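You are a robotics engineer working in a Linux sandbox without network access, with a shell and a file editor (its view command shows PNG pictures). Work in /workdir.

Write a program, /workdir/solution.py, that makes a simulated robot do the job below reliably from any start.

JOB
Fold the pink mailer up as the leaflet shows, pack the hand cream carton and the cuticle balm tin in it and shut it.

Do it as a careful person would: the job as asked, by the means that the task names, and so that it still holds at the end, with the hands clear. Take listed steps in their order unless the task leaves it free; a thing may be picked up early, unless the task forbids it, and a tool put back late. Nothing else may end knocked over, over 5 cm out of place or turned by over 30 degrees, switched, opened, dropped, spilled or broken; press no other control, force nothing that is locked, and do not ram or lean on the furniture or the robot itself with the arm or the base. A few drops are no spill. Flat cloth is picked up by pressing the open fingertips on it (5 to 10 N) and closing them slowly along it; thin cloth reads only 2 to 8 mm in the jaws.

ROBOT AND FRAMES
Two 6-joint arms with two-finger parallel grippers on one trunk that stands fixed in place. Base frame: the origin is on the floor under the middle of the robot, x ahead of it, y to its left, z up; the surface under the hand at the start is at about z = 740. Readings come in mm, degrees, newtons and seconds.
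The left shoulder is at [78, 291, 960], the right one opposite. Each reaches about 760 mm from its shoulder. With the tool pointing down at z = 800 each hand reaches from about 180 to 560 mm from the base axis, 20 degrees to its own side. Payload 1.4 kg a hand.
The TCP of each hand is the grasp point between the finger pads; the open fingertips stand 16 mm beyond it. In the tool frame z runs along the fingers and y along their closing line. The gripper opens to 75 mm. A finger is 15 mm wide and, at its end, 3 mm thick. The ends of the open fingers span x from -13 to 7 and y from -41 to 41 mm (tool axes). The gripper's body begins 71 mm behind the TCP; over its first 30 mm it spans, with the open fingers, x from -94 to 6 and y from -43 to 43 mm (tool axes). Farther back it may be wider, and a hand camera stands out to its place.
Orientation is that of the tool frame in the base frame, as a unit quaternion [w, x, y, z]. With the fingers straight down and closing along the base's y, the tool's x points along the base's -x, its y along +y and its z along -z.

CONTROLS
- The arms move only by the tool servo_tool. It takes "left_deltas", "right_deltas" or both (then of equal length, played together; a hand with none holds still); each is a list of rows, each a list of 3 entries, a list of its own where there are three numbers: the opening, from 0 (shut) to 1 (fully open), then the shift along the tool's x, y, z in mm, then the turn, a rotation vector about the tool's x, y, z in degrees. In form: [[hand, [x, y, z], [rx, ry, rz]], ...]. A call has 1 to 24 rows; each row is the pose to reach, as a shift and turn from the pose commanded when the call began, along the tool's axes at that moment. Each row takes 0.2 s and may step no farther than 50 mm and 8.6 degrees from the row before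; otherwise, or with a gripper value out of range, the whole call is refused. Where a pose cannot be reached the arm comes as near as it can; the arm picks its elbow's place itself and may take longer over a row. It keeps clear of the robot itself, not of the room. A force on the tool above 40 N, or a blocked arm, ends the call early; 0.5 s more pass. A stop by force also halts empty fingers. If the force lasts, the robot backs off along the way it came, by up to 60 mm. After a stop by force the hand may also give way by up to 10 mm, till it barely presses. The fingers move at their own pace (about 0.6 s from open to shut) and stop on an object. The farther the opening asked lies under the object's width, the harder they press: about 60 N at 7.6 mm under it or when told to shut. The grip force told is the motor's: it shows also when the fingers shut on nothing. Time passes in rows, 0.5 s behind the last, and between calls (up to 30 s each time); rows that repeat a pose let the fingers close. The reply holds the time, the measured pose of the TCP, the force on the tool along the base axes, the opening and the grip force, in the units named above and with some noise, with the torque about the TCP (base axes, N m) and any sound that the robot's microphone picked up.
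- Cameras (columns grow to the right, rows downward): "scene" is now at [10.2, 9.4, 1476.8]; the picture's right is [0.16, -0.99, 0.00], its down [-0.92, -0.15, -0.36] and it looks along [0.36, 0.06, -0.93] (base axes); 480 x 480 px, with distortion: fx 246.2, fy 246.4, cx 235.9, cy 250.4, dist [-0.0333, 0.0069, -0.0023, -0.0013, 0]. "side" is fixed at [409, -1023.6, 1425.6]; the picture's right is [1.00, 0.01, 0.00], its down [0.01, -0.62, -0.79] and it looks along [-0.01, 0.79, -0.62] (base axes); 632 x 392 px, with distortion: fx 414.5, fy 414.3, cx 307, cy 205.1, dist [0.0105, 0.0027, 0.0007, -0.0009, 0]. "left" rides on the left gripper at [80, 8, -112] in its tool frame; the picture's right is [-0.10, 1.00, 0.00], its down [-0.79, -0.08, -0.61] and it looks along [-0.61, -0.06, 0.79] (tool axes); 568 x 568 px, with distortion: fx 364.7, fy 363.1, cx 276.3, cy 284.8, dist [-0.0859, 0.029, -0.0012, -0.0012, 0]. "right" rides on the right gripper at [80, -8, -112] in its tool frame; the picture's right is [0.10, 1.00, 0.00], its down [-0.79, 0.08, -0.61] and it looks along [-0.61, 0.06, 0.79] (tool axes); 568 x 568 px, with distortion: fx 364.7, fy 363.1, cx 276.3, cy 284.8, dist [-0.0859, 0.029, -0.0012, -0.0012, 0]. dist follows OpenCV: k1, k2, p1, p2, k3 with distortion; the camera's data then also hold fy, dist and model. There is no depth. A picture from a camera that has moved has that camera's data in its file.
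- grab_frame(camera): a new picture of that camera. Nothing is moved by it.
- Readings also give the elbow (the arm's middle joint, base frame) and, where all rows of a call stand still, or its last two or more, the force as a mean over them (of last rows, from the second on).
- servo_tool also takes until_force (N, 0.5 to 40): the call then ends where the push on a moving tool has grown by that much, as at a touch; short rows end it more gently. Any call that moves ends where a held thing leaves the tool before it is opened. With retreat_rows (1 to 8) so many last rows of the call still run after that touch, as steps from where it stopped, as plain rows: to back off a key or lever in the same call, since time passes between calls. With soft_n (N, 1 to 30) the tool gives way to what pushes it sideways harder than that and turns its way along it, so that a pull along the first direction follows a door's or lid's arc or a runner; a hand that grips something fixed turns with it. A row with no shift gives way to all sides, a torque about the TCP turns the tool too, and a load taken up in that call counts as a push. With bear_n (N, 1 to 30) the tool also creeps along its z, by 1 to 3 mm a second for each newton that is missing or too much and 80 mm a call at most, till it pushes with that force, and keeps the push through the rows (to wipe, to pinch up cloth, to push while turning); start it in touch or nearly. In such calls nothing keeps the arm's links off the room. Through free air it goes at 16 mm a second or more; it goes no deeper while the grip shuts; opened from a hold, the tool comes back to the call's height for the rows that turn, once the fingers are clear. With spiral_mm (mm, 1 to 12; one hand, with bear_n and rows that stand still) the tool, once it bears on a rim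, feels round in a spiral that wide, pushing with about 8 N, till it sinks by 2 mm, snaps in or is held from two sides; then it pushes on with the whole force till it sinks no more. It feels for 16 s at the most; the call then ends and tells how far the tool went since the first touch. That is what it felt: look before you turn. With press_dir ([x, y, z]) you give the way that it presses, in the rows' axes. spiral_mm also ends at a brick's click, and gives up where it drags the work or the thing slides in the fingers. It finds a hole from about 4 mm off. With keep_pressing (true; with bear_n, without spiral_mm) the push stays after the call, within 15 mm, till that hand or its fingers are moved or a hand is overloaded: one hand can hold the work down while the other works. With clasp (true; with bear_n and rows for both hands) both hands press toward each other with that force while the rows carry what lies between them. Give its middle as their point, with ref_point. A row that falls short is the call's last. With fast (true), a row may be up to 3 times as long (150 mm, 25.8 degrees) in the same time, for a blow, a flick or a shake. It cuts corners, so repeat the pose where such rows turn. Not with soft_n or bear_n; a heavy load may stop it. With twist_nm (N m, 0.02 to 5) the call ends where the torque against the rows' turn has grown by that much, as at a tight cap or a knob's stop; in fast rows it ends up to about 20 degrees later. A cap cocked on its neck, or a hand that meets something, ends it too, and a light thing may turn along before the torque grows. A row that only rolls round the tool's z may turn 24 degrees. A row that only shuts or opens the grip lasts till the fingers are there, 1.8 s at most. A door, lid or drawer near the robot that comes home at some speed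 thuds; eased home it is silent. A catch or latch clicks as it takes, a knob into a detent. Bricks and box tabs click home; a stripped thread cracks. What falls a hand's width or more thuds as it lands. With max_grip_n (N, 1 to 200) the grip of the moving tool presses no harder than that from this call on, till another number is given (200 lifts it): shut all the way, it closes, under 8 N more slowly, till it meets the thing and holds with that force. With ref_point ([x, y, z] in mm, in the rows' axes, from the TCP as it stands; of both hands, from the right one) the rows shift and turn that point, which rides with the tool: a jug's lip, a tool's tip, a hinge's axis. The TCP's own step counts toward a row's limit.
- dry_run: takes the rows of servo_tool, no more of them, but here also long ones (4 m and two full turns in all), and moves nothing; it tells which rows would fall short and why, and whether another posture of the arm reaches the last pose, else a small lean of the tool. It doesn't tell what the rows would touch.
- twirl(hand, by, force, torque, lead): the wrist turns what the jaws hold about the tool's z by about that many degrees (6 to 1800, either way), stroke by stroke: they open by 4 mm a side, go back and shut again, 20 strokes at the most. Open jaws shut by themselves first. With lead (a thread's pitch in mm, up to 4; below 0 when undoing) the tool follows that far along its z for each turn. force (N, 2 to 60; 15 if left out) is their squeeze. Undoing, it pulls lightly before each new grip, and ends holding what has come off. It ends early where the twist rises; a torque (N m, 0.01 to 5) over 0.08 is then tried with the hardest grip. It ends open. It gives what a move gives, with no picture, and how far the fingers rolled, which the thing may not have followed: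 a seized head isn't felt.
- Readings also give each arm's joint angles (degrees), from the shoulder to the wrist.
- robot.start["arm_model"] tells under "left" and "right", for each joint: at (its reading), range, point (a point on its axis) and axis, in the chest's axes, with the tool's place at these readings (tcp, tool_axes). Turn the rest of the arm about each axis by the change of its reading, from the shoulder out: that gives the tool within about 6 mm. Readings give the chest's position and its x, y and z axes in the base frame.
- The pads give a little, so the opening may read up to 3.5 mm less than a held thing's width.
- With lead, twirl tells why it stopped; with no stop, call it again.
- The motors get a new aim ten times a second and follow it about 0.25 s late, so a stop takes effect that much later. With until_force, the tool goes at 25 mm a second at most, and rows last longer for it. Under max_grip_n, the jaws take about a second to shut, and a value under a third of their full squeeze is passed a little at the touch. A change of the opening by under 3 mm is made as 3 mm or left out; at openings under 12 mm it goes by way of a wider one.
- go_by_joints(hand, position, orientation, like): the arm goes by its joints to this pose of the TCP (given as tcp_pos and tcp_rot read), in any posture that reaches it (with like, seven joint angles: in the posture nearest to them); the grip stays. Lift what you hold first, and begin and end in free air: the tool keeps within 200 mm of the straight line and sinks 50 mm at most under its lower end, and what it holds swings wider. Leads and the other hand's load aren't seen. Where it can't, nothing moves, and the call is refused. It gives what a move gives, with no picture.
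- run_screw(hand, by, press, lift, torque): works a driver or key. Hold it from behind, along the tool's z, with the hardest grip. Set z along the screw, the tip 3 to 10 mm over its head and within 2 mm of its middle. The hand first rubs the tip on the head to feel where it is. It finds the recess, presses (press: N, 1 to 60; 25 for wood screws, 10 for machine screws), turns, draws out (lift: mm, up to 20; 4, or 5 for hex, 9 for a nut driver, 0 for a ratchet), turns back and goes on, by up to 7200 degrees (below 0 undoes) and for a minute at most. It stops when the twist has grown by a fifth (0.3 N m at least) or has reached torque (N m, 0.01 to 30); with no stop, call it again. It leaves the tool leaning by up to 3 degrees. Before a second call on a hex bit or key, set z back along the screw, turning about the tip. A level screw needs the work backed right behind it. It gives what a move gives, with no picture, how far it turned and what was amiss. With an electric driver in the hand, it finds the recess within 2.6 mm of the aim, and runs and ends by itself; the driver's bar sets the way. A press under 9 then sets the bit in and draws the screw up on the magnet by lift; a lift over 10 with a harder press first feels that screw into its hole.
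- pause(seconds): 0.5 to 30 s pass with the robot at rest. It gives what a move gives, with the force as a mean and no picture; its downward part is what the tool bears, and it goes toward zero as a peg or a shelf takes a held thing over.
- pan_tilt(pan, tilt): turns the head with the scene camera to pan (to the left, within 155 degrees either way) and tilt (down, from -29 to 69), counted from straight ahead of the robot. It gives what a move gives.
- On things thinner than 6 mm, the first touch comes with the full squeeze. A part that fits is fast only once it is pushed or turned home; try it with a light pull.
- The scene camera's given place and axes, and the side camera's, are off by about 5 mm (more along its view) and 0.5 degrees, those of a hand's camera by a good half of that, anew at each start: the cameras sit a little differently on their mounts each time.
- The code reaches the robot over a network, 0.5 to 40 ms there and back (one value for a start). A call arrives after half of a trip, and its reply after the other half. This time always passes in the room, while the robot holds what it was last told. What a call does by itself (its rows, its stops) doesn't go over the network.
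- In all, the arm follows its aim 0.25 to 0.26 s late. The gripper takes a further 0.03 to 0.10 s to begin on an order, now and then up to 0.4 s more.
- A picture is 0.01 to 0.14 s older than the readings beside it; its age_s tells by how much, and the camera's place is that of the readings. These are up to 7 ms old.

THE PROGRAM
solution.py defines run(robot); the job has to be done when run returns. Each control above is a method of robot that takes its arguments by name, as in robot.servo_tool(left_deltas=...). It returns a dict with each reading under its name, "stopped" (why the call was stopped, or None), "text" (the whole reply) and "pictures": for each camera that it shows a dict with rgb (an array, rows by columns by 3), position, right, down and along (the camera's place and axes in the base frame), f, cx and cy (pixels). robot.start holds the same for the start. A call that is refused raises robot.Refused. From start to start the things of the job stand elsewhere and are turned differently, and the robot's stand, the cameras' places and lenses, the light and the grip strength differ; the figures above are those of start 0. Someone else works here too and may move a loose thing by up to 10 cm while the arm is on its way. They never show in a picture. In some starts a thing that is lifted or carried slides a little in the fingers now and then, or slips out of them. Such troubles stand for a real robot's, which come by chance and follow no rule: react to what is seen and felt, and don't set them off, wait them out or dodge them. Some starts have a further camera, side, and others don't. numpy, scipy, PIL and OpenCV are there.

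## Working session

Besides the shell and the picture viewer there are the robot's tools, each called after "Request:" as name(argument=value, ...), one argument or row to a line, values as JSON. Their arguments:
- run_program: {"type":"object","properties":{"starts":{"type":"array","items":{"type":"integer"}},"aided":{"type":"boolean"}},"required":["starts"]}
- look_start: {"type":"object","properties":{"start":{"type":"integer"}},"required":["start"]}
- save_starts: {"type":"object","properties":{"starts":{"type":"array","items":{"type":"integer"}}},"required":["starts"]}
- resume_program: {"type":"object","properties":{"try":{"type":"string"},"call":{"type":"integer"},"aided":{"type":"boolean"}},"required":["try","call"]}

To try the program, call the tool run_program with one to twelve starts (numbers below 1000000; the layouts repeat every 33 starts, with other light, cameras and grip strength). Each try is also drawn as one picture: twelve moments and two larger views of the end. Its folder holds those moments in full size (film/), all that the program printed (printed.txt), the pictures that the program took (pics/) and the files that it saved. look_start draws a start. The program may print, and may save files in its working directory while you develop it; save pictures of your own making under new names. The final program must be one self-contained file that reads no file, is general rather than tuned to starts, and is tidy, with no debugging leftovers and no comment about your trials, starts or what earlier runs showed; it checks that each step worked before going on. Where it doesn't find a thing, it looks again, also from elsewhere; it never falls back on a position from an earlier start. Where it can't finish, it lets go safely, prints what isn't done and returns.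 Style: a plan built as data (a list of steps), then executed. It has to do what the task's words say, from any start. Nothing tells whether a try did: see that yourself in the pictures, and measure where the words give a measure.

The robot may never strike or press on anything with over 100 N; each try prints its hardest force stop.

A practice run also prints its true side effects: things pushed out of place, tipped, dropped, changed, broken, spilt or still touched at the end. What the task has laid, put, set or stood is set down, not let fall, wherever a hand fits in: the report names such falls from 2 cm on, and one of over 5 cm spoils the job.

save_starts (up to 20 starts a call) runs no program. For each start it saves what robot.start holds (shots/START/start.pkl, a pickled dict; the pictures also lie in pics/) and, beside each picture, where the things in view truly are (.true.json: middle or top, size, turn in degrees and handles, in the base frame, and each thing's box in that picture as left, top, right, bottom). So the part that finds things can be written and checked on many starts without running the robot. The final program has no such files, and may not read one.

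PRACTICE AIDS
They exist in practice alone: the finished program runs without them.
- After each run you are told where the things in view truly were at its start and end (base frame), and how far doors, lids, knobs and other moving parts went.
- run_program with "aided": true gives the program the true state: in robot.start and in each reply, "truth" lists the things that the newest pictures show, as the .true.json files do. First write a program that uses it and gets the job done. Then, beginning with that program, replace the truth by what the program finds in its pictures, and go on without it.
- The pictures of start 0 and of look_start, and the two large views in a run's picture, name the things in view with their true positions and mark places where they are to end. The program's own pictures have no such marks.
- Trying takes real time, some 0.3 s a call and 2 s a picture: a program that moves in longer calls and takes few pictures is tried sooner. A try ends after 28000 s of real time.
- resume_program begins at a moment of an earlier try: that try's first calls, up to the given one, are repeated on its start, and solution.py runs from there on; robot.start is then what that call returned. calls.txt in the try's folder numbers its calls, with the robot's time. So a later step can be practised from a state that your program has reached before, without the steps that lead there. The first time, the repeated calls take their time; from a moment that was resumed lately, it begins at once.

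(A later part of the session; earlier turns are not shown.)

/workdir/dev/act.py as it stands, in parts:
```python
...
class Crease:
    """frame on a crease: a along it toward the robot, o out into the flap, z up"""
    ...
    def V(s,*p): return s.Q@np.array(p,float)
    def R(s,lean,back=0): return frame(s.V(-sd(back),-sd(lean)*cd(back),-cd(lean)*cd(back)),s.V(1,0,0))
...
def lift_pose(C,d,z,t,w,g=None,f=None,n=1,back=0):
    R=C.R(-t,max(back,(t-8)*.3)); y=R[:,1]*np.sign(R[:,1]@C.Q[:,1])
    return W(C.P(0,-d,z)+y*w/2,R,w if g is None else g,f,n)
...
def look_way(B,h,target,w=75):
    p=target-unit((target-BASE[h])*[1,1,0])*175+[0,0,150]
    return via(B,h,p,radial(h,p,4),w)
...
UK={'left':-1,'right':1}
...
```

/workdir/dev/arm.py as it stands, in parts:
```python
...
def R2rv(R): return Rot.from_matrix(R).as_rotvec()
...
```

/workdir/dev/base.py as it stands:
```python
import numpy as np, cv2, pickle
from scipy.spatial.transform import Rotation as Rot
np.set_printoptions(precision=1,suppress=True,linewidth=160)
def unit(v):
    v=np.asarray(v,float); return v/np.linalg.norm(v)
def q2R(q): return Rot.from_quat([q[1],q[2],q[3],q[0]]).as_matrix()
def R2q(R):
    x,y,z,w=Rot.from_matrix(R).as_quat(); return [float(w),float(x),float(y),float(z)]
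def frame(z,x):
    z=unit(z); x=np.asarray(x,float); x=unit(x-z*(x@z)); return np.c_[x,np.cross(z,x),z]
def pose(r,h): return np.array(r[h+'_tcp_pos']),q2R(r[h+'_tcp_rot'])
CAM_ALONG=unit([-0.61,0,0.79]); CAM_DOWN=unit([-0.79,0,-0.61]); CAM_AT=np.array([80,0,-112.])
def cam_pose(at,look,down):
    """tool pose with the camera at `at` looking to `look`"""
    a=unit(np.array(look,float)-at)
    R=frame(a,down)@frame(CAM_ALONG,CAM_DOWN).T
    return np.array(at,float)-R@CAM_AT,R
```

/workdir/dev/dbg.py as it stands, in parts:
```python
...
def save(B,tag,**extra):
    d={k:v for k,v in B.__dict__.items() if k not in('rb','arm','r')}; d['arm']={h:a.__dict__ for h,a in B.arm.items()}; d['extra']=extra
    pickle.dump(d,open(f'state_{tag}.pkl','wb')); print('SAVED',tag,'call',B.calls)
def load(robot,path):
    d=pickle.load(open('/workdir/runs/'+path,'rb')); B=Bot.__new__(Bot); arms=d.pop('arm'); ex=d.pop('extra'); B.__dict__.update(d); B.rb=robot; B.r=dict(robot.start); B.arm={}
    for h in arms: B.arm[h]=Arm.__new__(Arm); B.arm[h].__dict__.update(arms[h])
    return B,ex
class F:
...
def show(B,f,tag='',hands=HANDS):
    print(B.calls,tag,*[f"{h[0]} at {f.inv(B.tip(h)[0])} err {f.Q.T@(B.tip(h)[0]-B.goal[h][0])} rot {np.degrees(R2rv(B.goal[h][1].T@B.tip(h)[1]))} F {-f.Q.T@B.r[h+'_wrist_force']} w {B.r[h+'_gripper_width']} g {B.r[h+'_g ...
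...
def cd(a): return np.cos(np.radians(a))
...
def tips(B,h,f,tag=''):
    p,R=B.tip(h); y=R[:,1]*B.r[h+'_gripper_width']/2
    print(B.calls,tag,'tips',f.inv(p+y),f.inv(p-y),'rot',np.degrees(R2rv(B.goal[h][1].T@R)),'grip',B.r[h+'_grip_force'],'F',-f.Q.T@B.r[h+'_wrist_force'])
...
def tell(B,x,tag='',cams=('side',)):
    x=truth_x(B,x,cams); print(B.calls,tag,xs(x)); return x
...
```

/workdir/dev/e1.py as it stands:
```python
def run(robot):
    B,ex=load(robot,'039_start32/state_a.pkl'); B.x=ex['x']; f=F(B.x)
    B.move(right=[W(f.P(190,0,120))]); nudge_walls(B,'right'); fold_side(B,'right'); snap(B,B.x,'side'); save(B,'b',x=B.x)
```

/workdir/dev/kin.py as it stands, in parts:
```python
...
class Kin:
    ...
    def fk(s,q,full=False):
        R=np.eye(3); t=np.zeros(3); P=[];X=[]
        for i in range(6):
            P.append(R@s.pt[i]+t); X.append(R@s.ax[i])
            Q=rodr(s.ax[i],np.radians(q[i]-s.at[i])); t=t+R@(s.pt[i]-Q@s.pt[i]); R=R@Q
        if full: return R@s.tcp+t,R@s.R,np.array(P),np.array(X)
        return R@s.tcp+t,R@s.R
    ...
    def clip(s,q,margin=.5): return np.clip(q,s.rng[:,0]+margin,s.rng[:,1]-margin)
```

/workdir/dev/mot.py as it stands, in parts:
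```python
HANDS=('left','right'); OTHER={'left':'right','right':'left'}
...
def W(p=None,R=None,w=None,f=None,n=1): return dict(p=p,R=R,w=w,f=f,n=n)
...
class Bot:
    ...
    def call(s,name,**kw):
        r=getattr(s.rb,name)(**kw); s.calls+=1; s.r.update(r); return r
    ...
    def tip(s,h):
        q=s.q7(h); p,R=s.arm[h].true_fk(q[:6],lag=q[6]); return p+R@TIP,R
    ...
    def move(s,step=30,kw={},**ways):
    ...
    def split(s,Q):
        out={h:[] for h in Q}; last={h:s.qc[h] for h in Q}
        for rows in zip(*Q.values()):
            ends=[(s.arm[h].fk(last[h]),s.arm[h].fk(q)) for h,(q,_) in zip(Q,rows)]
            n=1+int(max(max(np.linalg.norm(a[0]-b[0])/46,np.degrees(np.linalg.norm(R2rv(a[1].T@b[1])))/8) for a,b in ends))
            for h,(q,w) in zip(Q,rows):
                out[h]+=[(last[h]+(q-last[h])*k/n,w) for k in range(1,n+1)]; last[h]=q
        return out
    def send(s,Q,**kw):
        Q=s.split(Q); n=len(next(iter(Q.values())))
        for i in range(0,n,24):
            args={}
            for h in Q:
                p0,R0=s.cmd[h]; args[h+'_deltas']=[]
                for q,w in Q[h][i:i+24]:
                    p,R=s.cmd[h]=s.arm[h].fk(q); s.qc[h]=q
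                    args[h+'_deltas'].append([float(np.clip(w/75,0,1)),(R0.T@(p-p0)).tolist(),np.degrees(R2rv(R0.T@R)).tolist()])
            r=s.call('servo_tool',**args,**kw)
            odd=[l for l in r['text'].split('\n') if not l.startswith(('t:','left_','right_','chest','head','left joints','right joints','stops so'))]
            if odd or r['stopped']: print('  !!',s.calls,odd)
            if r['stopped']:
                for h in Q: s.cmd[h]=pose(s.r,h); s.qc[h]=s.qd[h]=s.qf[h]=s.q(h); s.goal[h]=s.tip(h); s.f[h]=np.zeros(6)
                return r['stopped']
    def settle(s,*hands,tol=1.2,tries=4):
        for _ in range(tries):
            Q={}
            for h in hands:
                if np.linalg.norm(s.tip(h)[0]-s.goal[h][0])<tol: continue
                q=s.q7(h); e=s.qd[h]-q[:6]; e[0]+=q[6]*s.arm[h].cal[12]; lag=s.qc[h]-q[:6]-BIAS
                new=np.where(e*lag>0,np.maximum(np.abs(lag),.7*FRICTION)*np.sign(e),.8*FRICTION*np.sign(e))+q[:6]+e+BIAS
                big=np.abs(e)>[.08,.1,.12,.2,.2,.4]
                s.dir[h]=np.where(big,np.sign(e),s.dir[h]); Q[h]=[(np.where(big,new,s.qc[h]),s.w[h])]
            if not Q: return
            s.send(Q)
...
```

View /workdir/runs/041_start32/film.png

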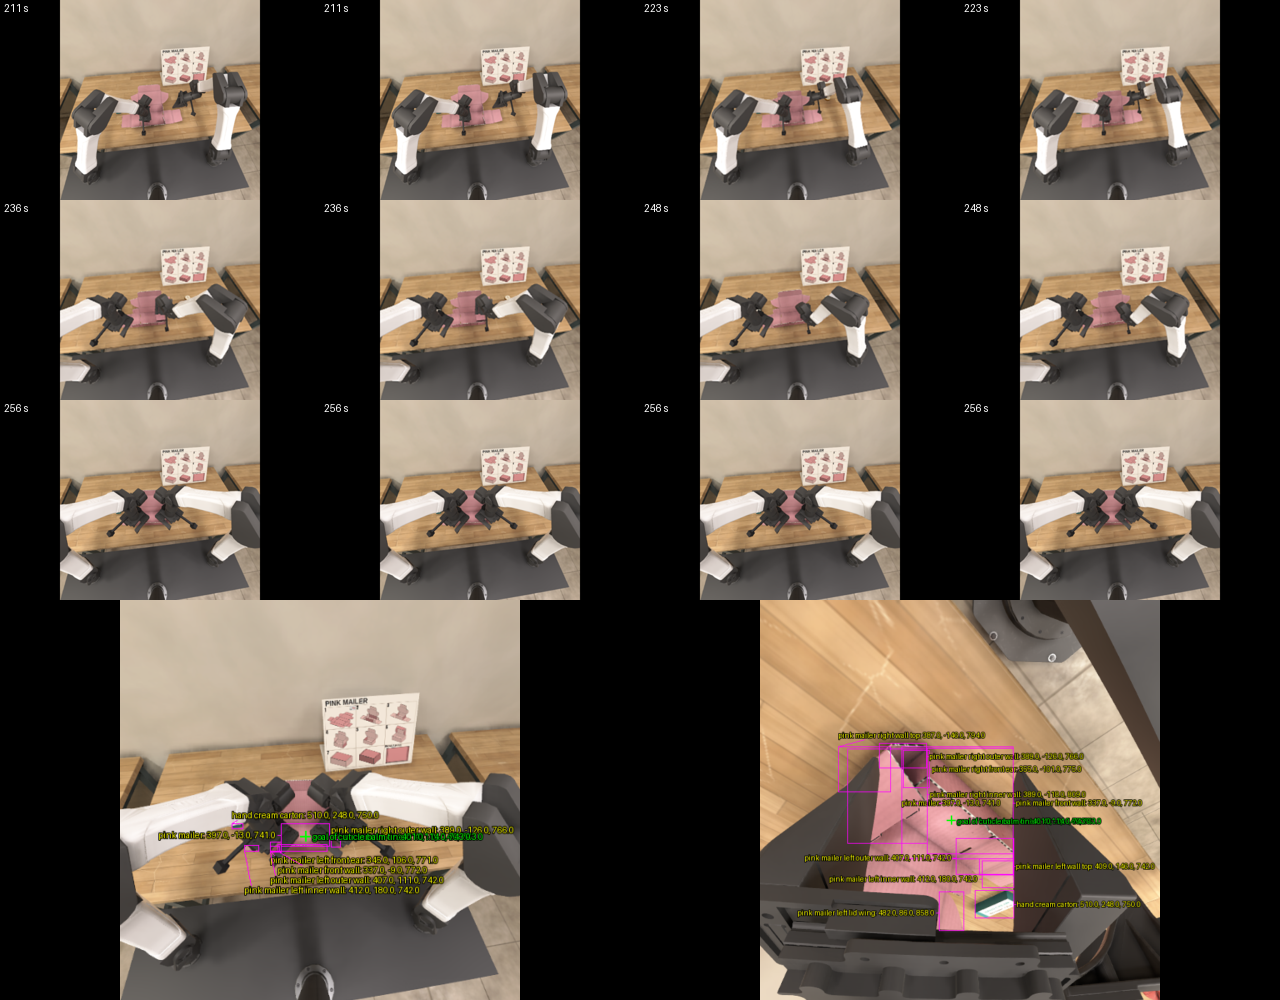

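```bash
cd /workdir && ls runs/041_start32 runs/041_start32/pics runs/041_start32/film; cat mont.py; cat runs/041_start32/calls.txt | tail -32
```

```text
runs/041_start32:
calls.txt
film
film.png
pics
printed.txt
snap_side.pkl
solution.py
state_a.pkl
state_b.pkl

runs/041_start32/film:
00_211s.png
01_211s.png
02_223s.png
03_223s.png
04_236s.png
05_236s.png
06_248s.png
07_248s.png
08_256s.png
09_256s.png
10_256s.png
11_256s.png

runs/041_start32/pics:
158_side.json
158_side.png
161_side.json
161_side.png
165_side.json
165_side.png
169_side.json
169_side.png
173_side.json
173_side.png
175_side.json
175_side.png
177_side.json
177_side.png
179_side.json
179_side.png
183_side.json
183_side.png
185_side.json
185_side.png
187_left.json
187_left.png
188_right.json
188_right.png
189_side.json
189_side.png
190_scene.json
190_scene.png
import sys,glob
from PIL import Image,ImageDraw
# mont.py dir pattern cols scale x0 y0 x1 y1 [first last]
d,pat,cols,sc=sys.argv[1],sys.argv[2],int(sys.argv[3]),float(sys.argv[4]); box=tuple(map(int,sys.argv[5:9])) if len(sys.argv)>8 and sys.argv[7]!='0' else None
fs=[f for f in sorted(glob.glob(f'runs/{d}/pics/*{pat}.png')) if '/000_' not in f]
if len(sys.argv)>9: fs=[fs[int(i)] for i in sys.argv[9].split(',')] if ',' in sys.argv[9] else eval('fs['+sys.argv[9]+']')
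ims=[Image.open(f).crop(box) if box else Image.open(f) for f in fs]; ims=[i.resize((int(i.width*sc),int(i.height*sc)),Image.LANCZOS) for i in ims]
w=max(i.width for i in ims);h=max(i.height for i in ims); W=Image.new('RGB',(w*cols,h*((len(ims)+cols-1)//cols)))
for k,(i,f) in enumerate(zip(ims,fs)): ImageDraw.Draw(i).text((3,3),f.split('/')[-1][:-4],fill=(0,255,255)); W.paste(i,(k%cols*w,k//cols*h))
W.save('v.png'); print(W.size,len(fs))
121 207.5 s pause
122 211.1 s servo_tool
123 211.1 s grab_frame
124 212.2 s servo_tool
125 217.6 s servo_tool
126 217.6 s grab_frame
127 223.0 s servo_tool
128 225.3 s servo_tool
129 225.4 s grab_frame
130 227.1 s servo_tool
131 230.7 s servo_tool
132 232.4 s servo_tool
133 232.5 s grab_frame
134 235.8 s servo_tool
135 238.1 s servo_tool
136 238.1 s grab_frame
137 240.3 s servo_tool
138 240.3 s grab_frame
139 242.1 s servo_tool
140 242.2 s grab_frame
141 243.7 s servo_tool
142 243.7 s grab_frame
143 248.3 s pause
144 251.0 s servo_tool
145 251.0 s grab_frame
146 252.8 s servo_tool
147 252.8 s grab_frame
148 255.6 s servo_tool
149 255.7 s grab_frame
150 255.7 s grab_frame
151 255.7 s grab_frame
152 255.8 s grab_frame
```

```bash
cd /workdir; sed -n '/^def run/,$p' runs/038_start32/solution.py; cat runs/038_start32/printed.txt; sed -n '/^def run/,$p' runs/037_start32/solution.py; cat fake.py; cat go.sh mk.sh
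```

```text
def run(robot):
    B,ex=load(robot,'037_start32/state_a.pkl'); B.x=x=ex['x']
    for h,k,d in (('left',-1,5),('right',1,11)):
        C=Crease(F(x),(k*163.1,-20),(k,0)); B.move(**{h:[W(C.P(0,30,110),C.R(2,18),75),W(C.P(0,30,40))]})
        edge_lift(B,h,C,60,d,42,18); x=tell(B,x)
        B.move(**{h:[W(C.P(0,30,120),C.R(2,18))]}); x=snap(B,x,h)
    save(B,'b',x=x)
  !! 79 ['stopped in row 2 (left hand): the force on the tool passed its limit at 40 N (the readings are from after the stop); the commanded pose is now the measured one']
  lift left 0.1 65.2 62.19584489163633
81  [393.9  -2.2 270.3] front82 back75 tuck19
87 left [393.9  -2.2 270.3] front82 back75 tuck19
  lift right 5.0 62.6 66.38531677805915
95  [394.9   1.8 269.3] front82 back75 tuck19 RI15
101 right [394.9   1.8 269.3] front82 back75 tuck19 RI15
SAVED b call 101
def run(robot):
    B,ex=load(robot,'036_start32/state_b.pkl'); x=np.r_[350.9,41.8,182.3,83,80,0,19,np.zeros(12)]; goal=np.array([395,0,270.])
    x=tell(B,carry(B,x,goal)); x=tell(B,carry(B,x,goal))
    x=snap(B,x,'A'); save(B,'a',x=x)
    for h,k,d in (('left',-1,5),('right',1,11)):
        C=Crease(F(x),(k*163.1,-8),(k,0)); B.move(**{h:[W(C.P(0,30,110),C.R(2),75),W(C.P(0,30,40))]})
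        edge_lift(B,h,C,60,d,45); x=tell(B,x)
        B.move(**{h:[W(C.P(0,30,120),C.R(2,5))]}); x=snap(B,x,h)
    save(B,'b',x=x)
# kinematic dry check of solution.py: python3 fake.py START [statefile]
import sys,pickle,os,numpy as np
G={}; exec(open('/workdir/solution.py').read(),G); os.makedirs('/tmp/fk',exist_ok=True); os.chdir('/tmp/fk')
st=pickle.load(open(f'/workdir/shots/{sys.argv[1]}/start.pkl','rb')); JI=G['JI']
class R:
    class Refused(Exception): pass
    def __init__(s):
        s.start=st; s.K={h:G['Kin'](st,h) for h in ('left','right')}; s.r=dict(st); s.r.update(text='t:',stopped=None); s.n=0; s.seen=set()
        s.q={h:np.array(st[h+'_joint angles'])[JI] for h in s.K}; s.c={h:G['pose'](st,h) for h in s.K}; s.t=0
        if len(sys.argv)>2:
            d=pickle.load(open('/workdir/runs/'+sys.argv[2],'rb')); s.q=dict(d['qc']); s.c=dict(d['cmd']); s.n=d['calls']; s.out(); s.n-=1; s.start=dict(s.r)
    def out(s):
        s.n+=1
        for h in s.K:
            p,Q=s.c[h]; j=np.zeros(7); j[JI]=s.q[h]; s.r.update({h+'_tcp_pos':list(p),h+'_tcp_rot':G['R2q'](Q),h+'_joint angles':list(j)})
        return dict(s.r)
    def check(s):
        c=[p+Q@[-44,0,-144] for p,Q in s.c.values()]; d=np.linalg.norm(c[0]-c[1])
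        if d<150 and (s.n,'h') not in s.seen: s.seen.add((s.n,'h')); print('   ## hands close',s.n+1,round(d))
        for h,(p,Q) in s.c.items():
            pts=[[80+a,b,-112+c] for a in (-20,20) for b in (-20,20) for c in(-20,20)]+[[a,b,c] for a in (-94,6) for b in (-62,62) for c in (-71,-100)]+[[a,b,-200] for a in (-84,-4) for b in (-40,40)]
            X=p+np.array(pts)@Q.T
            if ((X[:,0]<165)&(X[:,2]<850)).any() and (s.n,'p') not in s.seen: s.seen.add((s.n,'p')); print('   ## platform',s.n+1,h)
    def servo_tool(s,**k):
        c0=dict(s.c); n=len(k.get('left_deltas') or k['right_deltas']); assert n<=24; s.t+=.2*n+.5
        for i in range(n):
            for h in s.K:
                if h+'_deltas' not in k: continue
                g,d,r=k[h+'_deltas'][i]; p,Q=c0[h]; new=(p+Q@d,Q@G['rv2R'](np.radians(r)))
                a=np.degrees(np.linalg.norm(G['R2rv'](s.c[h][1].T@new[1]))); l=np.linalg.norm(new[0]-s.c[h][0])
                if l>50 or a>8.6: print('   ## step',s.n+1,h,i,l,a)
                s.c[h]=new; s.q[h]=s.K[h].ik(*new,s.q[h])[0]; s.r[h+'_gripper_width']=g*75 if g>0 else s.r[h+'_gripper_width']*.93
            s.check()
        return s.out()
    def go_by_joints(s,hand,position,orientation,like):
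        s.c[hand]=(np.array(position),G['q2R'](orientation)); s.q[hand]=np.array(like)[JI]; s.check(); s.t+=2; return s.out()
    def __getattr__(s,n): return lambda **k:s.out()
def tp(B,*a,**k):
    B.call('pause'); return G.get('FAKE_POSE',np.array([350,70,-180.])).copy()
G['tpose']=tp; G['angles']=lambda B,*c:(B.call('pause'),{})[1]; G['show']=G['tips']=lambda *a,**k:None; G['FAKE']=True
import cv2
def line(a,b,n): return np.linspace(a,b,n)
def parts(A,q,w):
    p,Q,P,X=A.true_fk(q,True)[:4]; t=p+Q@[0,0,16]; L={}
    fin=[];bar=[]
    for s in (1,-1):
        for z in (25,35,45,55,62): fin+=list(line([6,s*(w/2+3+.36*z),-z],[-10-.73*z,s*(w/2+3+.25*z),-z],5))
        bar+=list(line([6,s*(w/2+25),-67],[-94,s*(w/2+25),-67],10))+list(line([-94,s*(w/2+25),-67],[-94,s*w/2,-67],3))
    rail=[v for z in (-87,-105) for y in (-43,43) for v in line([6,y,z],[-94,y,z],10)]+[v for z in (-87,-105) for x in (6,-94) for v in line([x,-43,z],[x,43,z],9)]
    for n,pts,r in (('finger',fin,0),('bar',bar,2),('rail',rail,0),('cyl',[[-44,0,-z] for z in (130,160,190)],32),('cam',[[80,0,-128]],20),('stalk',line([0,0,-128],[60,0,-128],5),6)): L[n]=(t+np.array(pts,float)@Q.T,r)
    L['housing']=(P[4]-np.outer([10,35],X[4]),32); L['forearm']=(line(P[3],P[2],8),38); return L
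found={}
def clear(B,h,q):
    if not hasattr(B,'x'): return
    T=G['panel_frames'](B.x); o=G['OTHER'][h]; other=parts(B.arm[o],B.qd[o],B.w[o])
    for a,(p,r) in parts(B.arm[h],q,B.w[h]).items():
        for b,(p2,r2) in other.items():
            d=np.linalg.norm(p[:,None]-p2,axis=2).min()-r-r2
            if d<12: k=(B.calls+1,h[0],a,'O'+b); found[k]=min(found.get(k,99),d)
    for part,(pts,r) in parts(B.arm[h],q,B.w[h]).items():
        for name,(Q,t) in T.items():
            l=(pts-t)@Q; poly=np.array(G['PANELS'][name][3],np.float32); near=np.abs(l[:,2]-1.5)<r+8
            for a in l[near]:
                d=np.hypot(max(0,-cv2.pointPolygonTest(poly,(float(a[0]),float(a[1])),True)),a[2]-1.5)-r-1.5
                if d<4: k=(B.calls+1,h[0],part,G['SHORT'].get(name,name)); found[k]=min(found.get(k,9),d)
        if pts[:,2].min()-r<742: found[(B.calls+1,h[0],part,'table')]=pts[:,2].min()-r-740
j0=G['Bot'].jac
def jac(B,h,q): clear(B,h,q); return j0(B,h,q)
G['Bot'].jac=jac
import atexit
def rep():
    for c in sorted({k[:2] for k in found}): print('   ~~',*c,*[f'{k[2]}/{k[3]} {d:.0f}' for k,d in found.items() if k[:2]==c])
atexit.register(rep)
r=R(); G['run'](r); print('fake ok, calls',r.n,'time',round(r.t))
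#!/bin/bash
cd /workdir; ./mk.sh dev/e1.py && python3 fake.py "$@" 2>&1 | grep 'Error\|Unreach\|~~ \|##\|fake ok\|SAVED\|line .*, in [a-z_]*$' | grep -v 'in <module>\|in move\|\^\^' | tail -n 25
#!/bin/bash
cd /workdir; cat dev/base.py dev/kin.py dev/cam.py dev/flat.py dev/arm.py dev/mot.py dev/model.py dev/dbg.py dev/act.py "$@" > solution.py; python3 -c "import ast;ast.parse(open('solution.py').read())"
```

```bash
cd /workdir && cat > dev/e1.py <<'E'
def run(robot):
    B,ex=load(robot,'041_start32/state_a.pkl'); B.x=x=ex['x']; h='right'
    x=tell(B,x); f=F(x); C=Crease(f,(93.3,25),(1,0))
    B.move(right=[W(C.P(0,-6,28),C.R(0,50),13,[0,0,0],5),W(n=2)],kw=dict(max_grip_n=20)); tell(B,x); show(B,f,hands=[h])
    for P in (8,16,24,30):
        B.move(right=[W(C.P(0,-5,18),f=[0,0,-P]),W(n=3)]); tell(B,x); show(B,f,hands=[h])
    for w in (8,12,7,11,6,10):
        B.move(right=[W(w=w,n=5)]); tell(B,x); show(B,f,hands=[h])
    B.move(right=[W(f=[0,0,0]),W(w=40,n=4)]); tell(B,x)
    save(B,'a',x=x)
E
./go.sh 32 041_start32/state_a.pkl
```

```text
   ## platform 142 right
   ## platform 143 right
   ## platform 144 right
   ## platform 145 right
   ## platform 146 right
   ## platform 147 right
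   ## platform 148 right
   ## platform 149 right
   ## platform 150 right
SAVED a call 150
fake ok, calls 150 time 20
   ~~ 139 r finger/RI -1
   ~~ 140 r finger/RI -1 rail/RT 1 rail/RI 1
   ~~ 141 r finger/RI -1 rail/RT 1 rail/RI 1
   ~~ 142 r finger/RI -1 rail/RT 1 rail/RI 1
   ~~ 143 r finger/RI -1 rail/RT 1 rail/RI 1
   ~~ 144 r finger/RI -1 rail/RT 1 rail/RI 1
   ~~ 145 r finger/RI -1 rail/RT 1 rail/RI 1
   ~~ 146 r finger/RI -1 rail/RT 1 rail/RI 1
   ~~ 147 r finger/RI -1 rail/RT 1 rail/RI 1
   ~~ 148 r finger/RI -1 rail/RT 1 rail/RI 1
   ~~ 149 r finger/RI -1 rail/RT 1 rail/RI 1
   ~~ 150 r finger/RI -1 rail/RT 1 rail/RI 1
```

Request:
resume_program(
  try="runs/041_start32",
  call=138,
  aided=true,
)

```text
start 32: the program ran to its end; ended at 262 s after 25 calls; force stops 1, the hardest at 44 N; side effects: ac box right inner is still touched; ac box right roll is still touched; ac box does not stay where it was left; picture: runs/042_start32/film.png
truly, at the start (base frame, mm): pink mailer middle [424.0, -33.0, 741.0], turned -81.0 degrees; hand cream carton middle [510.0, 248.0, 750.0], turned -178.0 degrees; pink mailer inside top [427.0, -32.0, 743.0], turned -81.0 degrees; cuticle balm tin middle [546.0, -325.0, 749.0], turned -139.0 degrees; pink mailer left inner wall middle [393.0, 159.0, 741.0], turned to 0.0 degrees (shut 90.0, open 0.0); pink mailer right inner wall middle [454.0, -224.0, 741.0], turned to 0.0 degrees (shut 90.0, open 0.0); pink mailer left wall top middle [399.0, 125.0, 741.0], turned to 0.0 degrees (shut 90.0, open 0.0); pink mailer right wall top middle [448.0, -191.0, 741.0], turned to 0.0 degrees (shut 90.0, open 0.0); pink mailer right front ear middle [356.0, -160.0, 741.0], turned to -0.0 degrees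 (shut 90.0, open 0.0)
truly, at the end (base frame, mm): pink mailer middle [399.0, -22.0, 751.0], turned -87.0 degrees; hand cream carton middle [510.0, 248.0, 750.0], turned -178.0 degrees; pink mailer inside top [403.0, -22.0, 752.0], turned -87.0 degrees; cuticle balm tin middle [546.0, -325.0, 749.0], turned -139.0 degrees; pink mailer right inner wall middle [404.0, -101.0, 781.0], turned to 96.5 degrees (shut 90.0, open 0.0); pink mailer right outer wall middle [404.0, -118.0, 773.0], turned to 88.5 degrees (shut 90.0, open 0.0); pink mailer right back ear middle [440.0, -113.0, 775.0], turned to 89.2 degrees (shut 90.0, open 0.0); pink mailer right wall top middle [405.0, -119.0, 806.0], turned to 60.2 degrees (shut 90.0, open 0.0); pink mailer right front ear middle [369.0, -116.0, 775.0], turned to 89.4 degrees (shut 90.0, open 0.0); pink mailer back wall middle [460.0, -22.0, 782.0], turned to 82.1 degrees (shut 90.0, open 0.0); pink mailer front wall middle [339.0, -28.0, 782.0], turned to 82.8 degrees (shut 90.0, open 0.0); pink mailer right lid wing middle [479.0, -134.0, 857.0], turned to 0.1 degrees (shut 90.0, open 0.0); pink mailer lid middle [473.0, -29.0, 867.0], turned to -0.7 degrees (shut 90.0, open 0.0); pink mailer left front ear middle [333.0, 86.0, 792.0], turned to -0.8 degrees (shut 90.0, open 0.0); pink mailer left inner wall middle [389.0, 171.0, 770.0], turned to 0.3 degrees (shut 90.0, open 0.0); pink mailer tuck flap middle [478.0, -37.0, 949.0], turned to 15.7 degrees (shut 90.0, open 0.0)
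truly, parts that move: pink mailer left inner wall turns from 90 (shut) to 0 (open) degrees: 0 at the start, 0 to 0.3 on the way, 0.3 at the end; pink mailer right inner wall turns from 90 (shut) to 0 (open) degrees: 0 at the start, 0 to 132.7 on the way, 96.5 at the end; pink mailer left wall top turns from 90 (shut) to 0 (open) degrees: 0 at the start, -0.1 to 0 on the way, -0.1 at the end; pink mailer right wall top turns from 90 (shut) to 0 (open) degrees: 0 at the start, -0.9 to 69.4 on the way, 60.2 at the end; pink mailer right front ear turns from 90 (shut) to 0 (open) degrees: -0 at the start, -0 to 102.7 on the way, 89.4 at the end; pink mailer front wall turns from 90 (shut) to 0 (open) degrees: 66.6 at the start, 66.6 to 83.8 on the way, 82.8 at the end; pink mailer right back ear turns from 90 (shut) to 0 (open) degrees: 92.2 at the start, 89.2 to 94.6 on the way, 89.2 at the end; pink mailer left front ear turns from 90 (shut) to 0 (open) degrees: -0.9 at the start, -0.9 to -0.8 on the way, -0.8 at the end
1 tuck16 RFE90 RBE90 RO90 RT21 RI131
141  [403.9 -17.2 271.3] front83 back81 tuck16 RFE90 RBE90 RO90 RT43 RI126
141  r at [93.3 25.2 27.7] err [ 6.   0.2 -0.3] rot [ 0.5 -0.   0.3] F [ 1.6 -1.   3.7] w 16.9 g 9.8
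  !! 142 ['stopped in row 5 (right hand): the held thing left the tool; the commanded pose is now the measured one']
143  [403.9 -16.2 271.3] front83 back81 tuck16 RFE90 RBE90 RO90 RT54 RI121
143  r at [93.5 24.  24. ] err [0. 0. 0.] rot [0. 0. 0.] F [ 0.6 -0.6 -0.4] w 13.0 g 1.7
145  [402.9 -17.2 271.3] front83 back82 tuck16 RFE90 RBE90 RO90 RT62 RI113
145  r at [96.  16.4 14.4] err [ 7.7 -8.6 -3.6] rot [ 0.5  1.9 -1.4] F [ -2.4   0.4 -24.4] w 13.0 g 1.3
147  [402.9 -17.2 271.3] front83 back82 tuck16 RFE90 RBE90 RO90 RT69 RI108
147  r at [98.3 13.3 10.3] err [ 10.  -11.7  -7.7] rot [ 1.   2.9 -2.2] F [ -1.3  -2.  -30.3] w 12.6 g 0.9
  !! 148 ["right hand out of reach, approached as far as the arm can: row 2 (row 2: the arm would meet the robot's body; short by 4.0 mm and 1.0 degrees)"]
149  [401.9 -17.2 271.3] front83 back82 tuck16 RFE90 RBE90 RO90 RT69 RI107
149  r at [98.6 12.   8.9] err [ 10.3 -13.   -9.1] rot [ 0.9  3.5 -2.5] F [ -2.3  -2.7 -37.3] w 13.0 g 0.9
  !! 150 ['stopped in row 4 (right hand): the force on the tool passed its limit at 44 N (the readings are from after the stop); the commanded pose is now the measured one']
151  [405.9 -16.2 271.3] front83 back82 tuck16 RFE90 RBE90 RO90 RT69 RI111
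151  r at [94.2 23.5 21.6] err [0. 0. 0.] rot [0. 0. 0.] F [-1.8  0.3 -6.4] w 9.0 g 14.2
153  [403.9 -17.2 271.3] front83 back82 tuck16 RFE90 RBE90 RO90 RT67 RI111
153  r at [93.5 23.5 21.4] err [-0.8 -0.  -0.2] rot [-0.2  0.2 -0.3] F [-1.8 -0.3 -5.6] w 11.5 g 1.2
155  [402.9 -14.2 271.3] front83 back82 tuck16 RFE90 RBE90 RO90 RT66 RI113
155  r at [92.  23.2 21.3] err [-2.2 -0.4 -0.4] rot [-0.3  0.2 -0.3] F [-1.3  0.3 -5.2] w 8.6 g 32.3
157  [401.9 -13.2 272.3] front83 back82 tuck16 RFE90 RBE90 RO90 RT66 RI114
157  r at [90.3 22.7 21.3] err [-3.9 -0.9 -0.3] rot [-0.7  0.3 -0.4] F [-2.4  0.6 -4.8] w 9.0 g 9.9
159  [401.9 -12.2 272.3] front83 back82 tuck16 RFE90 RBE90 RO90 RT65 RI115
159  r at [89.6 22.3 21.3] err [-4.6 -1.3 -0.3] rot [-0.7  0.3 -0.5] F [-0.9  1.1 -6.2] w 8.6 g 32.9
161  [400.9 -12.2 272.3] front83 back82 tuck16 RFE90 RBE90 RO90 RT65 RI114
161  r at [88.5 22.2 21.5] err [-5.7 -1.3 -0.1] rot [-0.9  0.3 -0.4] F [ 0.2 -0.2 -4.6] w 9.4 g 1.6
163  [399.9 -17.2 273.3] front83 back82 tuck16 RFE89 RBE89 RO88 RT60 RI96
SAVED a call 163
```

```bash
cd /workdir
cat > dev/e1.py <<'E'
def lift_side(B,h,f,back=24,v=-5,roll=42,grip=18):
    k=UK[h]; C=Crease(f,(k*156.3,v),(k,0)); S=lambda *a,**k:lift_pose(C,*a,back=back,**k); L=66.7
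    B.move(**{h:[W(C.P(0,35,110),C.R(2,back),75),S(3,30,-5,75),S(3,10,-5,75)]}); B.settle(h)
    B.move(**{h:[S(3,6,-5,75,None,[0,0,-2]),S(3,6,-5,75,n=1),S(11,6,-5,75,None,C.V(0,-2,-2),3),W(n=2)]}); tips(B,h,f); tell(B,B.x)
    B.move(**{h:[S(10,2,-2,75,None,[0,0,-2]),S(9,2,-2,75,None,[0,0,-14])]}); tips(B,h,f)
    d=7; wd=lambda t:L+d*cd(t)
    B.move(**{h:[S(d+1,2,-2,L+d+1,0,n=3),S(d,2,-2,L+d,0,[0,0,-20],2)]+[S(d,3,t,wd(t),0) for t in (10,roll*.6,roll)]},step=18,kw=dict(max_grip_n=grip))
    tips(B,h,f); tell(B,B.x)
    B.move(**{h:[S(d,3,roll,wd(roll),75,n=3),S(d,3,roll,wd(roll),75,[0,0,0]),S(d-20,50,roll/2,75),W(C.P(0,60,120),C.R(2,18))]}); B.x=tell(B,B.x)
def run(robot):
    B,ex=load(robot,'037_start32/state_a.pkl'); B.x=x=ex['x']
    B.move(right=[look_way(B,'right',F(x).P(130,0,0))])
    for h in HANDS:
        lift_side(B,h,F(B.x)); B.move(**{h:[look_way(B,h,F(x).P(UK[h]*130,0,0))]})
    save(B,'b',x=B.x)
E
./go.sh 32 037_start32/state_a.pkl
```

```text
SAVED b call 94
fake ok, calls 94 time 35
```

Request:
resume_program(
  try="runs/037_start32",
  call=73,
  aided=true,
)

```text
start 32: the program ran to its end; ended at 184 s after 20 calls; force stops 0; side effects: none; picture: runs/043_start32/film.png
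truly, at the start (base frame, mm): pink mailer middle [424.0, -33.0, 741.0], turned -81.0 degrees; hand cream carton middle [510.0, 248.0, 750.0], turned -178.0 degrees; pink mailer inside top [427.0, -32.0, 743.0], turned -81.0 degrees; cuticle balm tin middle [546.0, -325.0, 749.0], turned -139.0 degrees; pink mailer left inner wall middle [393.0, 159.0, 741.0], turned to 0.0 degrees (shut 90.0, open 0.0); pink mailer right inner wall middle [454.0, -224.0, 741.0], turned to 0.0 degrees (shut 90.0, open 0.0); pink mailer left wall top middle [399.0, 125.0, 741.0], turned to 0.0 degrees (shut 90.0, open 0.0); pink mailer right wall top middle [448.0, -191.0, 741.0], turned to 0.0 degrees (shut 90.0, open 0.0); pink mailer right front ear middle [356.0, -160.0, 741.0], turned to -0.0 degrees (shut 90.0, open 0.0)
truly, at the end (base frame, mm): pink mailer middle [391.0, 0.0, 742.0], turned -90.0 degrees; hand cream carton middle [510.0, 248.0, 750.0], turned -178.0 degrees; pink mailer inside top [395.0, 0.0, 743.0], turned -90.0 degrees; cuticle balm tin middle [546.0, -325.0, 749.0], turned -139.0 degrees; pink mailer left front ear middle [330.0, 114.0, 771.0], turned to -0.9 degrees (shut 90.0, open 0.0); pink mailer right front ear middle [330.0, -115.0, 771.0], turned to -0.9 degrees (shut 90.0, open 0.0); pink mailer left inner wall middle [391.0, 191.0, 753.0], turned to 22.7 degrees (shut 90.0, open 0.0); pink mailer right inner wall middle [392.0, -193.0, 752.0], turned to 19.9 degrees (shut 90.0, open 0.0); pink mailer left wall top middle [391.0, 160.0, 742.0], turned to -0.2 degrees (shut 90.0, open 0.0); pink mailer right wall top middle [392.0, -160.0, 742.0], turned to -0.1 degrees (shut 90.0, open 0.0); pink mailer left outer wall middle [391.0,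 125.0, 742.0], turned to 0.0 degrees (shut 90.0, open 0.0); pink mailer right outer wall middle [392.0, -125.0, 742.0], turned to 0.0 degrees (shut 90.0, open 0.0); pink mailer front wall middle [330.0, 0.0, 772.0], turned to 81.6 degrees (shut 90.0, open 0.0); pink mailer left lid wing middle [477.0, 105.0, 856.0], turned to 0.1 degrees (shut 90.0, open 0.0); pink mailer right lid wing middle [478.0, -105.0, 856.0], turned to 0.1 degrees (shut 90.0, open 0.0); pink mailer left back ear middle [456.0, 115.0, 771.0], turned to -0.9 degrees (shut 90.0, open 0.0)
truly, parts that move: pink mailer left inner wall turns from 90 (shut) to 0 (open) degrees: 0 at the start, 0 to 44 on the way, 22.7 at the end; pink mailer right inner wall turns from 90 (shut) to 0 (open) degrees: 0 at the start, 0 to 44.8 on the way, 19.9 at the end; pink mailer left wall top turns from 90 (shut) to 0 (open) degrees: 0 at the start, -0.2 to 3.1 on the way, -0.2 at the end; pink mailer right wall top turns from 90 (shut) to 0 (open) degrees: 0 at the start, -0.1 to 3.1 on the way, -0.1 at the end; pink mailer right front ear turns from 90 (shut) to 0 (open) degrees: -0 at the start, -0.9 to -0 on the way, -0.9 at the end; pink mailer left front ear turns from 90 (shut) to 0 (open) degrees: -0.9 at the start, -0.9 to -0.9 on the way, -0.9 at the end; pink mailer front wall turns from 90 (shut) to 0 (open) degrees: 81.7 at the start, 81.6 to 81.7 on the way, 81.6 at the end; pink mailer left outer wall turns from 90 (shut) to 0 (open) degrees: 0.1 at the start, -0.2 to 0.1 on the way, 0 at the end
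77  tips [-225.7   -6.     2.3] [-151.    -5.9    7.4] rot [-1.1  0.2  0.4] grip 0.2 F [ 4.7  4.  -7.5]
78  [393.9   0.8 270.3] front82 back76 tuck19
79  tips [-228.2   -7.9    1.5] [-153.3   -7.6    2.8] rot [-1.   0.4  0.2] grip 0.1 F [  3.5   1.8 -20.1]
80  tips [-199.9   -6.8   42.3] [-155.2   -6.5    3.1] rot [ 0.6  1.  -0.6] grip 6.0 F [  3.6  -1.4 -18.4]
81  [393.9  -0.2 270.3] front82 back76 tuck19 LT3 LI44
83  [393.9  -3.2 270.3] front82 back80 tuck19 LI23
86  tips [151.   -5.7   7.8] [225.7  -5.9   2.6] rot [ 1.   0.3 -0.3] grip 1.0 F [-4.7  4.3 -9.3]
87  [393.9  -3.2 270.3] front82 back76 tuck19 LI23
88  tips [152.5  -7.5   3.7] [227.   -7.7   1.9] rot [ 0.6  0.8 -0.1] grip 0.0 F [ -2.8   2.  -19.4]
89  tips [155.   -7.4   3.2] [200.9  -7.7  43.1] rot [-0.8  1.5  0.7] grip 11.6 F [ -3.8  -0.2 -19.4]
90  [393.9  -2.2 270.3] front82 back75 tuck19 LI23 RT3 RI45
92  [391.9   4.8 270.3] front82 back80 tuck19 LI23 RI20
SAVED b call 93
```

```bash
cd /workdir
python3 - <<'E'
import re
s=open('/workdir/dev/mot.py').read()
old=s[s.index("    def send(s,Q,**kw):"):s.index("    def settle(")]
new='''    def send(s,Q,**kw):
        while True:
            Q=s.split(Q); n=min(24,len(next(iter(Q.values())))); args={}
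            if not n: return
            for h in Q:
                p0,R0=s.cmd[h]; args[h+'_deltas']=[]
                for q,w in Q[h][:n]:
                    p,R=s.cmd[h]=s.arm[h].fk(q); s.qc[h]=q
                    args[h+'_deltas'].append([float(np.clip(w/75,0,1)),(R0.T@(p-p0)).tolist(),np.degrees(R2rv(R0.T@R)).tolist()])
            r=s.call('servo_tool',**args,**kw)
            odd=[l for l in r['text'].split('\\n') if not l.startswith(('t:','left_','right_','chest','head','left joints','right joints','stops so'))]
            if odd or r['stopped']: print('  !!',s.calls,odd)
            if r['stopped']:
                for h in Q: s.cmd[h]=pose(s.r,h); s.qc[h]=s.q(h)
                if 'left the tool' not in r['stopped']:
                    for h in Q: s.qd[h]=s.qf[h]=s.q(h); s.goal[h]=s.tip(h); s.f[h]=np.zeros(6)
                    return r['stopped']
                n=max(0,int(re.search(r'in row (\\d+)',r['text']).group(1))-1)
            Q={h:rows[n:] for h,rows in Q.items()}
'''
s=s.replace(old,new); open('/workdir/dev/mot.py','w').write(s)
b=open('/workdir/dev/base.py').read().replace('import numpy as np, cv2, pickle','import numpy as np, cv2, pickle, re'); open('/workdir/dev/base.py','w').write(b)
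E
cat > dev/e1.py <<'E'
def run(robot):
    B,ex=load(robot,'041_start32/state_a.pkl'); B.x=x=ex['x']; h='right'
    x=tell(B,x); f=F(x); C=Crease(f,(93.3,33),(1,0)); R=C.R(0,45)
    press=lambda P:np.r_[0,0,-P,np.cross(R@[.006,0,-.087],[0,0,-P])]
    B.move(right=[W(C.P(0,-6,22),R,18,[0,0,0],5),W(n=2)],kw=dict(max_grip_n=20)); x=tell(B,x); show(B,f,hands=[h])
    f=F(x); C=Crease(f,(93.3,33),(1,0))
    B.move(right=[W(C.P(0,-6,13),f=press(4),n=3),W(C.P(0,-5,10),f=press(22)),W(n=3)]); tell(B,x); show(B,f,hands=[h])
    for g in (5,10,20):
        B.move(right=[W(w=0,n=10)],kw=dict(max_grip_n=g)); tell(B,x); show(B,f,hands=[h])
        B.move(right=[W(f=press(30)),W(f=press(22))]); tell(B,x); show(B,f,hands=[h])
    B.move(right=[W(w=14,n=5)]); tell(B,x); show(B,f,hands=[h])
    B.move(right=[W(f=[0,0,0]),W(w=40,n=4)]); tell(B,x)
    save(B,'a',x=x)
E
./go.sh 32 041_start32/state_a.pkl
```

```text
SAVED a call 148
fake ok, calls 148 time 20
   ~~ 139 r finger/RI -1
   ~~ 140 r finger/RI -1 rail/RT -1 rail/RI -0
   ~~ 141 r finger/RI -1 rail/RT -1 rail/RI -0 finger/RO 4
   ~~ 142 r finger/RO 3 finger/RI -1 rail/RT -1 rail/RI -0
   ~~ 143 r finger/RO 3 finger/RI -1 rail/RT -1 rail/RI -0
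   ~~ 144 r finger/RO 3 finger/RI -1 rail/RT -1 rail/RI -0
   ~~ 145 r finger/RO 3 finger/RI -1 rail/RT -1 rail/RI -0
   ~~ 146 r finger/RO 3 finger/RI -1 rail/RT -1 rail/RI -0
   ~~ 147 r finger/RO 3 finger/RI -1 rail/RT -1 rail/RI -0
   ~~ 148 r finger/RI -1 rail/RT -1 rail/RI -0
```

Request:
resume_program(
  try="runs/041_start32",
  call=138,
  aided=true,
)

```text
start 32: the program ran to its end; ended at 263 s after 22 calls; force stops 0; side effects: ac box right roll is still touched; picture: runs/044_start32/film.png
truly, at the start (base frame, mm): pink mailer middle [424.0, -33.0, 741.0], turned -81.0 degrees; hand cream carton middle [510.0, 248.0, 750.0], turned -178.0 degrees; pink mailer inside top [427.0, -32.0, 743.0], turned -81.0 degrees; cuticle balm tin middle [546.0, -325.0, 749.0], turned -139.0 degrees; pink mailer left inner wall middle [393.0, 159.0, 741.0], turned to 0.0 degrees (shut 90.0, open 0.0); pink mailer right inner wall middle [454.0, -224.0, 741.0], turned to 0.0 degrees (shut 90.0, open 0.0); pink mailer left wall top middle [399.0, 125.0, 741.0], turned to 0.0 degrees (shut 90.0, open 0.0); pink mailer right wall top middle [448.0, -191.0, 741.0], turned to 0.0 degrees (shut 90.0, open 0.0); pink mailer right front ear middle [356.0, -160.0, 741.0], turned to -0.0 degrees (shut 90.0, open 0.0)
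truly, at the end (base frame, mm): pink mailer middle [424.0, -27.0, 741.0], turned -86.0 degrees; hand cream carton middle [510.0, 248.0, 750.0], turned -178.0 degrees; pink mailer inside top [428.0, -27.0, 743.0], turned -86.0 degrees; cuticle balm tin middle [546.0, -325.0, 749.0], turned -139.0 degrees; pink mailer right inner wall middle [430.0, -113.0, 775.0], turned to 99.3 degrees (shut 90.0, open 0.0); pink mailer right outer wall middle [430.0, -120.0, 773.0], turned to 89.6 degrees (shut 90.0, open 0.0); pink mailer right back ear middle [462.0, -115.0, 773.0], turned to 89.5 degrees (shut 90.0, open 0.0); pink mailer right wall top middle [430.0, -117.0, 805.0], turned to 79.9 degrees (shut 90.0, open 0.0); pink mailer right front ear middle [397.0, -119.0, 773.0], turned to 89.5 degrees (shut 90.0, open 0.0); pink mailer back wall middle [481.0, -23.0, 773.0], turned to 87.7 degrees (shut 90.0, open 0.0); pink mailer front wall middle [366.0, -31.0, 773.0], turned to 87.7 degrees (shut 90.0, open 0.0); pink mailer right lid wing middle [492.0, -128.0, 860.0], turned to 0.1 degrees (shut 90.0, open 0.0); pink mailer lid middle [485.0, -23.0, 859.0], turned to -0.4 degrees (shut 90.0, open 0.0); pink mailer tuck flap middle [482.0, -23.0, 941.0], turned to 15.7 degrees (shut 90.0, open 0.0); pink mailer left front ear middle [358.0, 84.0, 772.0], turned to -0.8 degrees (shut 90.0, open 0.0); pink mailer left back ear middle [474.0, 92.0, 772.0], turned to -0.8 degrees (shut 90.0, open 0.0)
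truly, parts that move: pink mailer left inner wall turns from 90 (shut) to 0 (open) degrees: 0 at the start, 0 to 0 on the way, 0 at the end; pink mailer right inner wall turns from 90 (shut) to 0 (open) degrees: 0 at the start, 0 to 131.6 on the way, 99.3 at the end; pink mailer left wall top turns from 90 (shut) to 0 (open) degrees: 0 at the start, 0 to 0 on the way, 0 at the end; pink mailer right wall top turns from 90 (shut) to 0 (open) degrees: 0 at the start, 0 to 79.9 on the way, 79.9 at the end; pink mailer right front ear turns from 90 (shut) to 0 (open) degrees: -0 at the start, -0 to 90.3 on the way, 89.5 at the end; pink mailer right outer wall turns from 90 (shut) to 0 (open) degrees: 90.4 at the start, 89.3 to 90.4 on the way, 89.6 at the end; pink mailer right back ear turns from 90 (shut) to 0 (open) degrees: 89.9 at the start, 89.4 to 90.7 on the way, 89.5 at the end; pink mailer back wall turns from 90 (shut) to 0 (open) degrees: 80.9 at the start, 80.9 to 87.7 on the way, 87.7 at the end
139  [399.9 -12.2 271.3] front83 back81 tuck16 RFE90 RBE90 RO90 RT21 RI131
141  [413.9 -17.2 271.3] front83 back81 tuck16 RFE90 RBE90 RO90 RT41 RI125
141  r at [91.7 36.1 26.4] err [4.4 3.1 4.4] rot [ 0.2 -0.6  0.5] F [ 0.8 -1.   0.6] w 19.1 g 5.4
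  !! 142 ['stopped in row 8 (right hand): the held thing left the tool; the commanded pose is now the measured one']
144  [425.9 -17.2 272.3] front83 back82 tuck16 RFE89 RBE89 RO89 RT72 RI100
144  r at [91.6 27.1  7.2] err [ 3.3 -5.9 -2.8] rot [ 0.3  0.6 -1. ] F [  1.    3.1 -27.1] w 18.0 g 0.0
146  [425.9 -17.2 272.3] front83 back82 tuck16 RFE89 RBE90 RO90 RT71 RI103
146  r at [91.8 27.4  7.3] err [ 3.5 -5.6 -2.7] rot [ 0.6  0.6 -1. ] F [  0.1   4.1 -29.2] w 14.4 g 4.9
148  [425.9 -17.2 272.3] front83 back82 tuck16 RFE89 RBE90 RO90 RT71 RI103
148  r at [89.3 31.7 13.2] err [ 1.  -1.3  3.2] rot [ 0.1 -0.2 -0.6] F [ -0.6   5.7 -24.6] w 14.4 g 4.7
150  [425.9 -17.2 272.3] front83 back82 tuck16 RFE90 RBE90 RO90 RT71 RI104
150  r at [89.3 31.7 13.3] err [ 1.  -1.3  3.3] rot [ 0.3 -0.2 -0.6] F [ -1.6   4.7 -23.7] w 14.0 g 9.1
152  [425.9 -17.2 272.3] front83 back82 tuck16 RFE90 RBE90 RO90 RT71 RI104
152  r at [89.6 31.9 13.3] err [ 1.3 -1.1  3.3] rot [ 0.4 -0.2 -0.6] F [ -1.2   4.6 -24. ] w 13.7 g 8.1
154  [425.9 -17.2 273.3] front83 back82 tuck16 RFE90 RBE91 RO90 RT69 RI110
154  r at [90.5 32.1 13.5] err [ 2.2 -0.9  3.5] rot [ 0.4 -0.2 -0.8] F [ -1.9   4.4 -25.3] w 10.1 g 16.0
156  [425.9 -17.2 273.3] front83 back82 tuck16 RFE90 RBE90 RO90 RT70 RI110
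156  r at [91.2 32.1 13.2] err [ 2.9 -0.9  3.2] rot [ 0.5 -0.1 -1.1] F [ -0.8   5.4 -23.6] w 9.0 g 16.8
158  [425.9 -17.2 273.3] front83 back83 tuck16 RFE90 RBE90 RO90 RT79 RI100
158  r at [90.6 31.7 12.2] err [ 2.3 -1.3  2.2] rot [ 0.3  0.1 -1.1] F [ -0.1   0.8 -20.3] w 13.0 g 0.1
  !! 159 ['heard: click, click']
160  [424.9 -22.2 274.3] front88 back88 tuck16 RFE90 RBE90 RO90 RT80 RI99
SAVED a call 160
```

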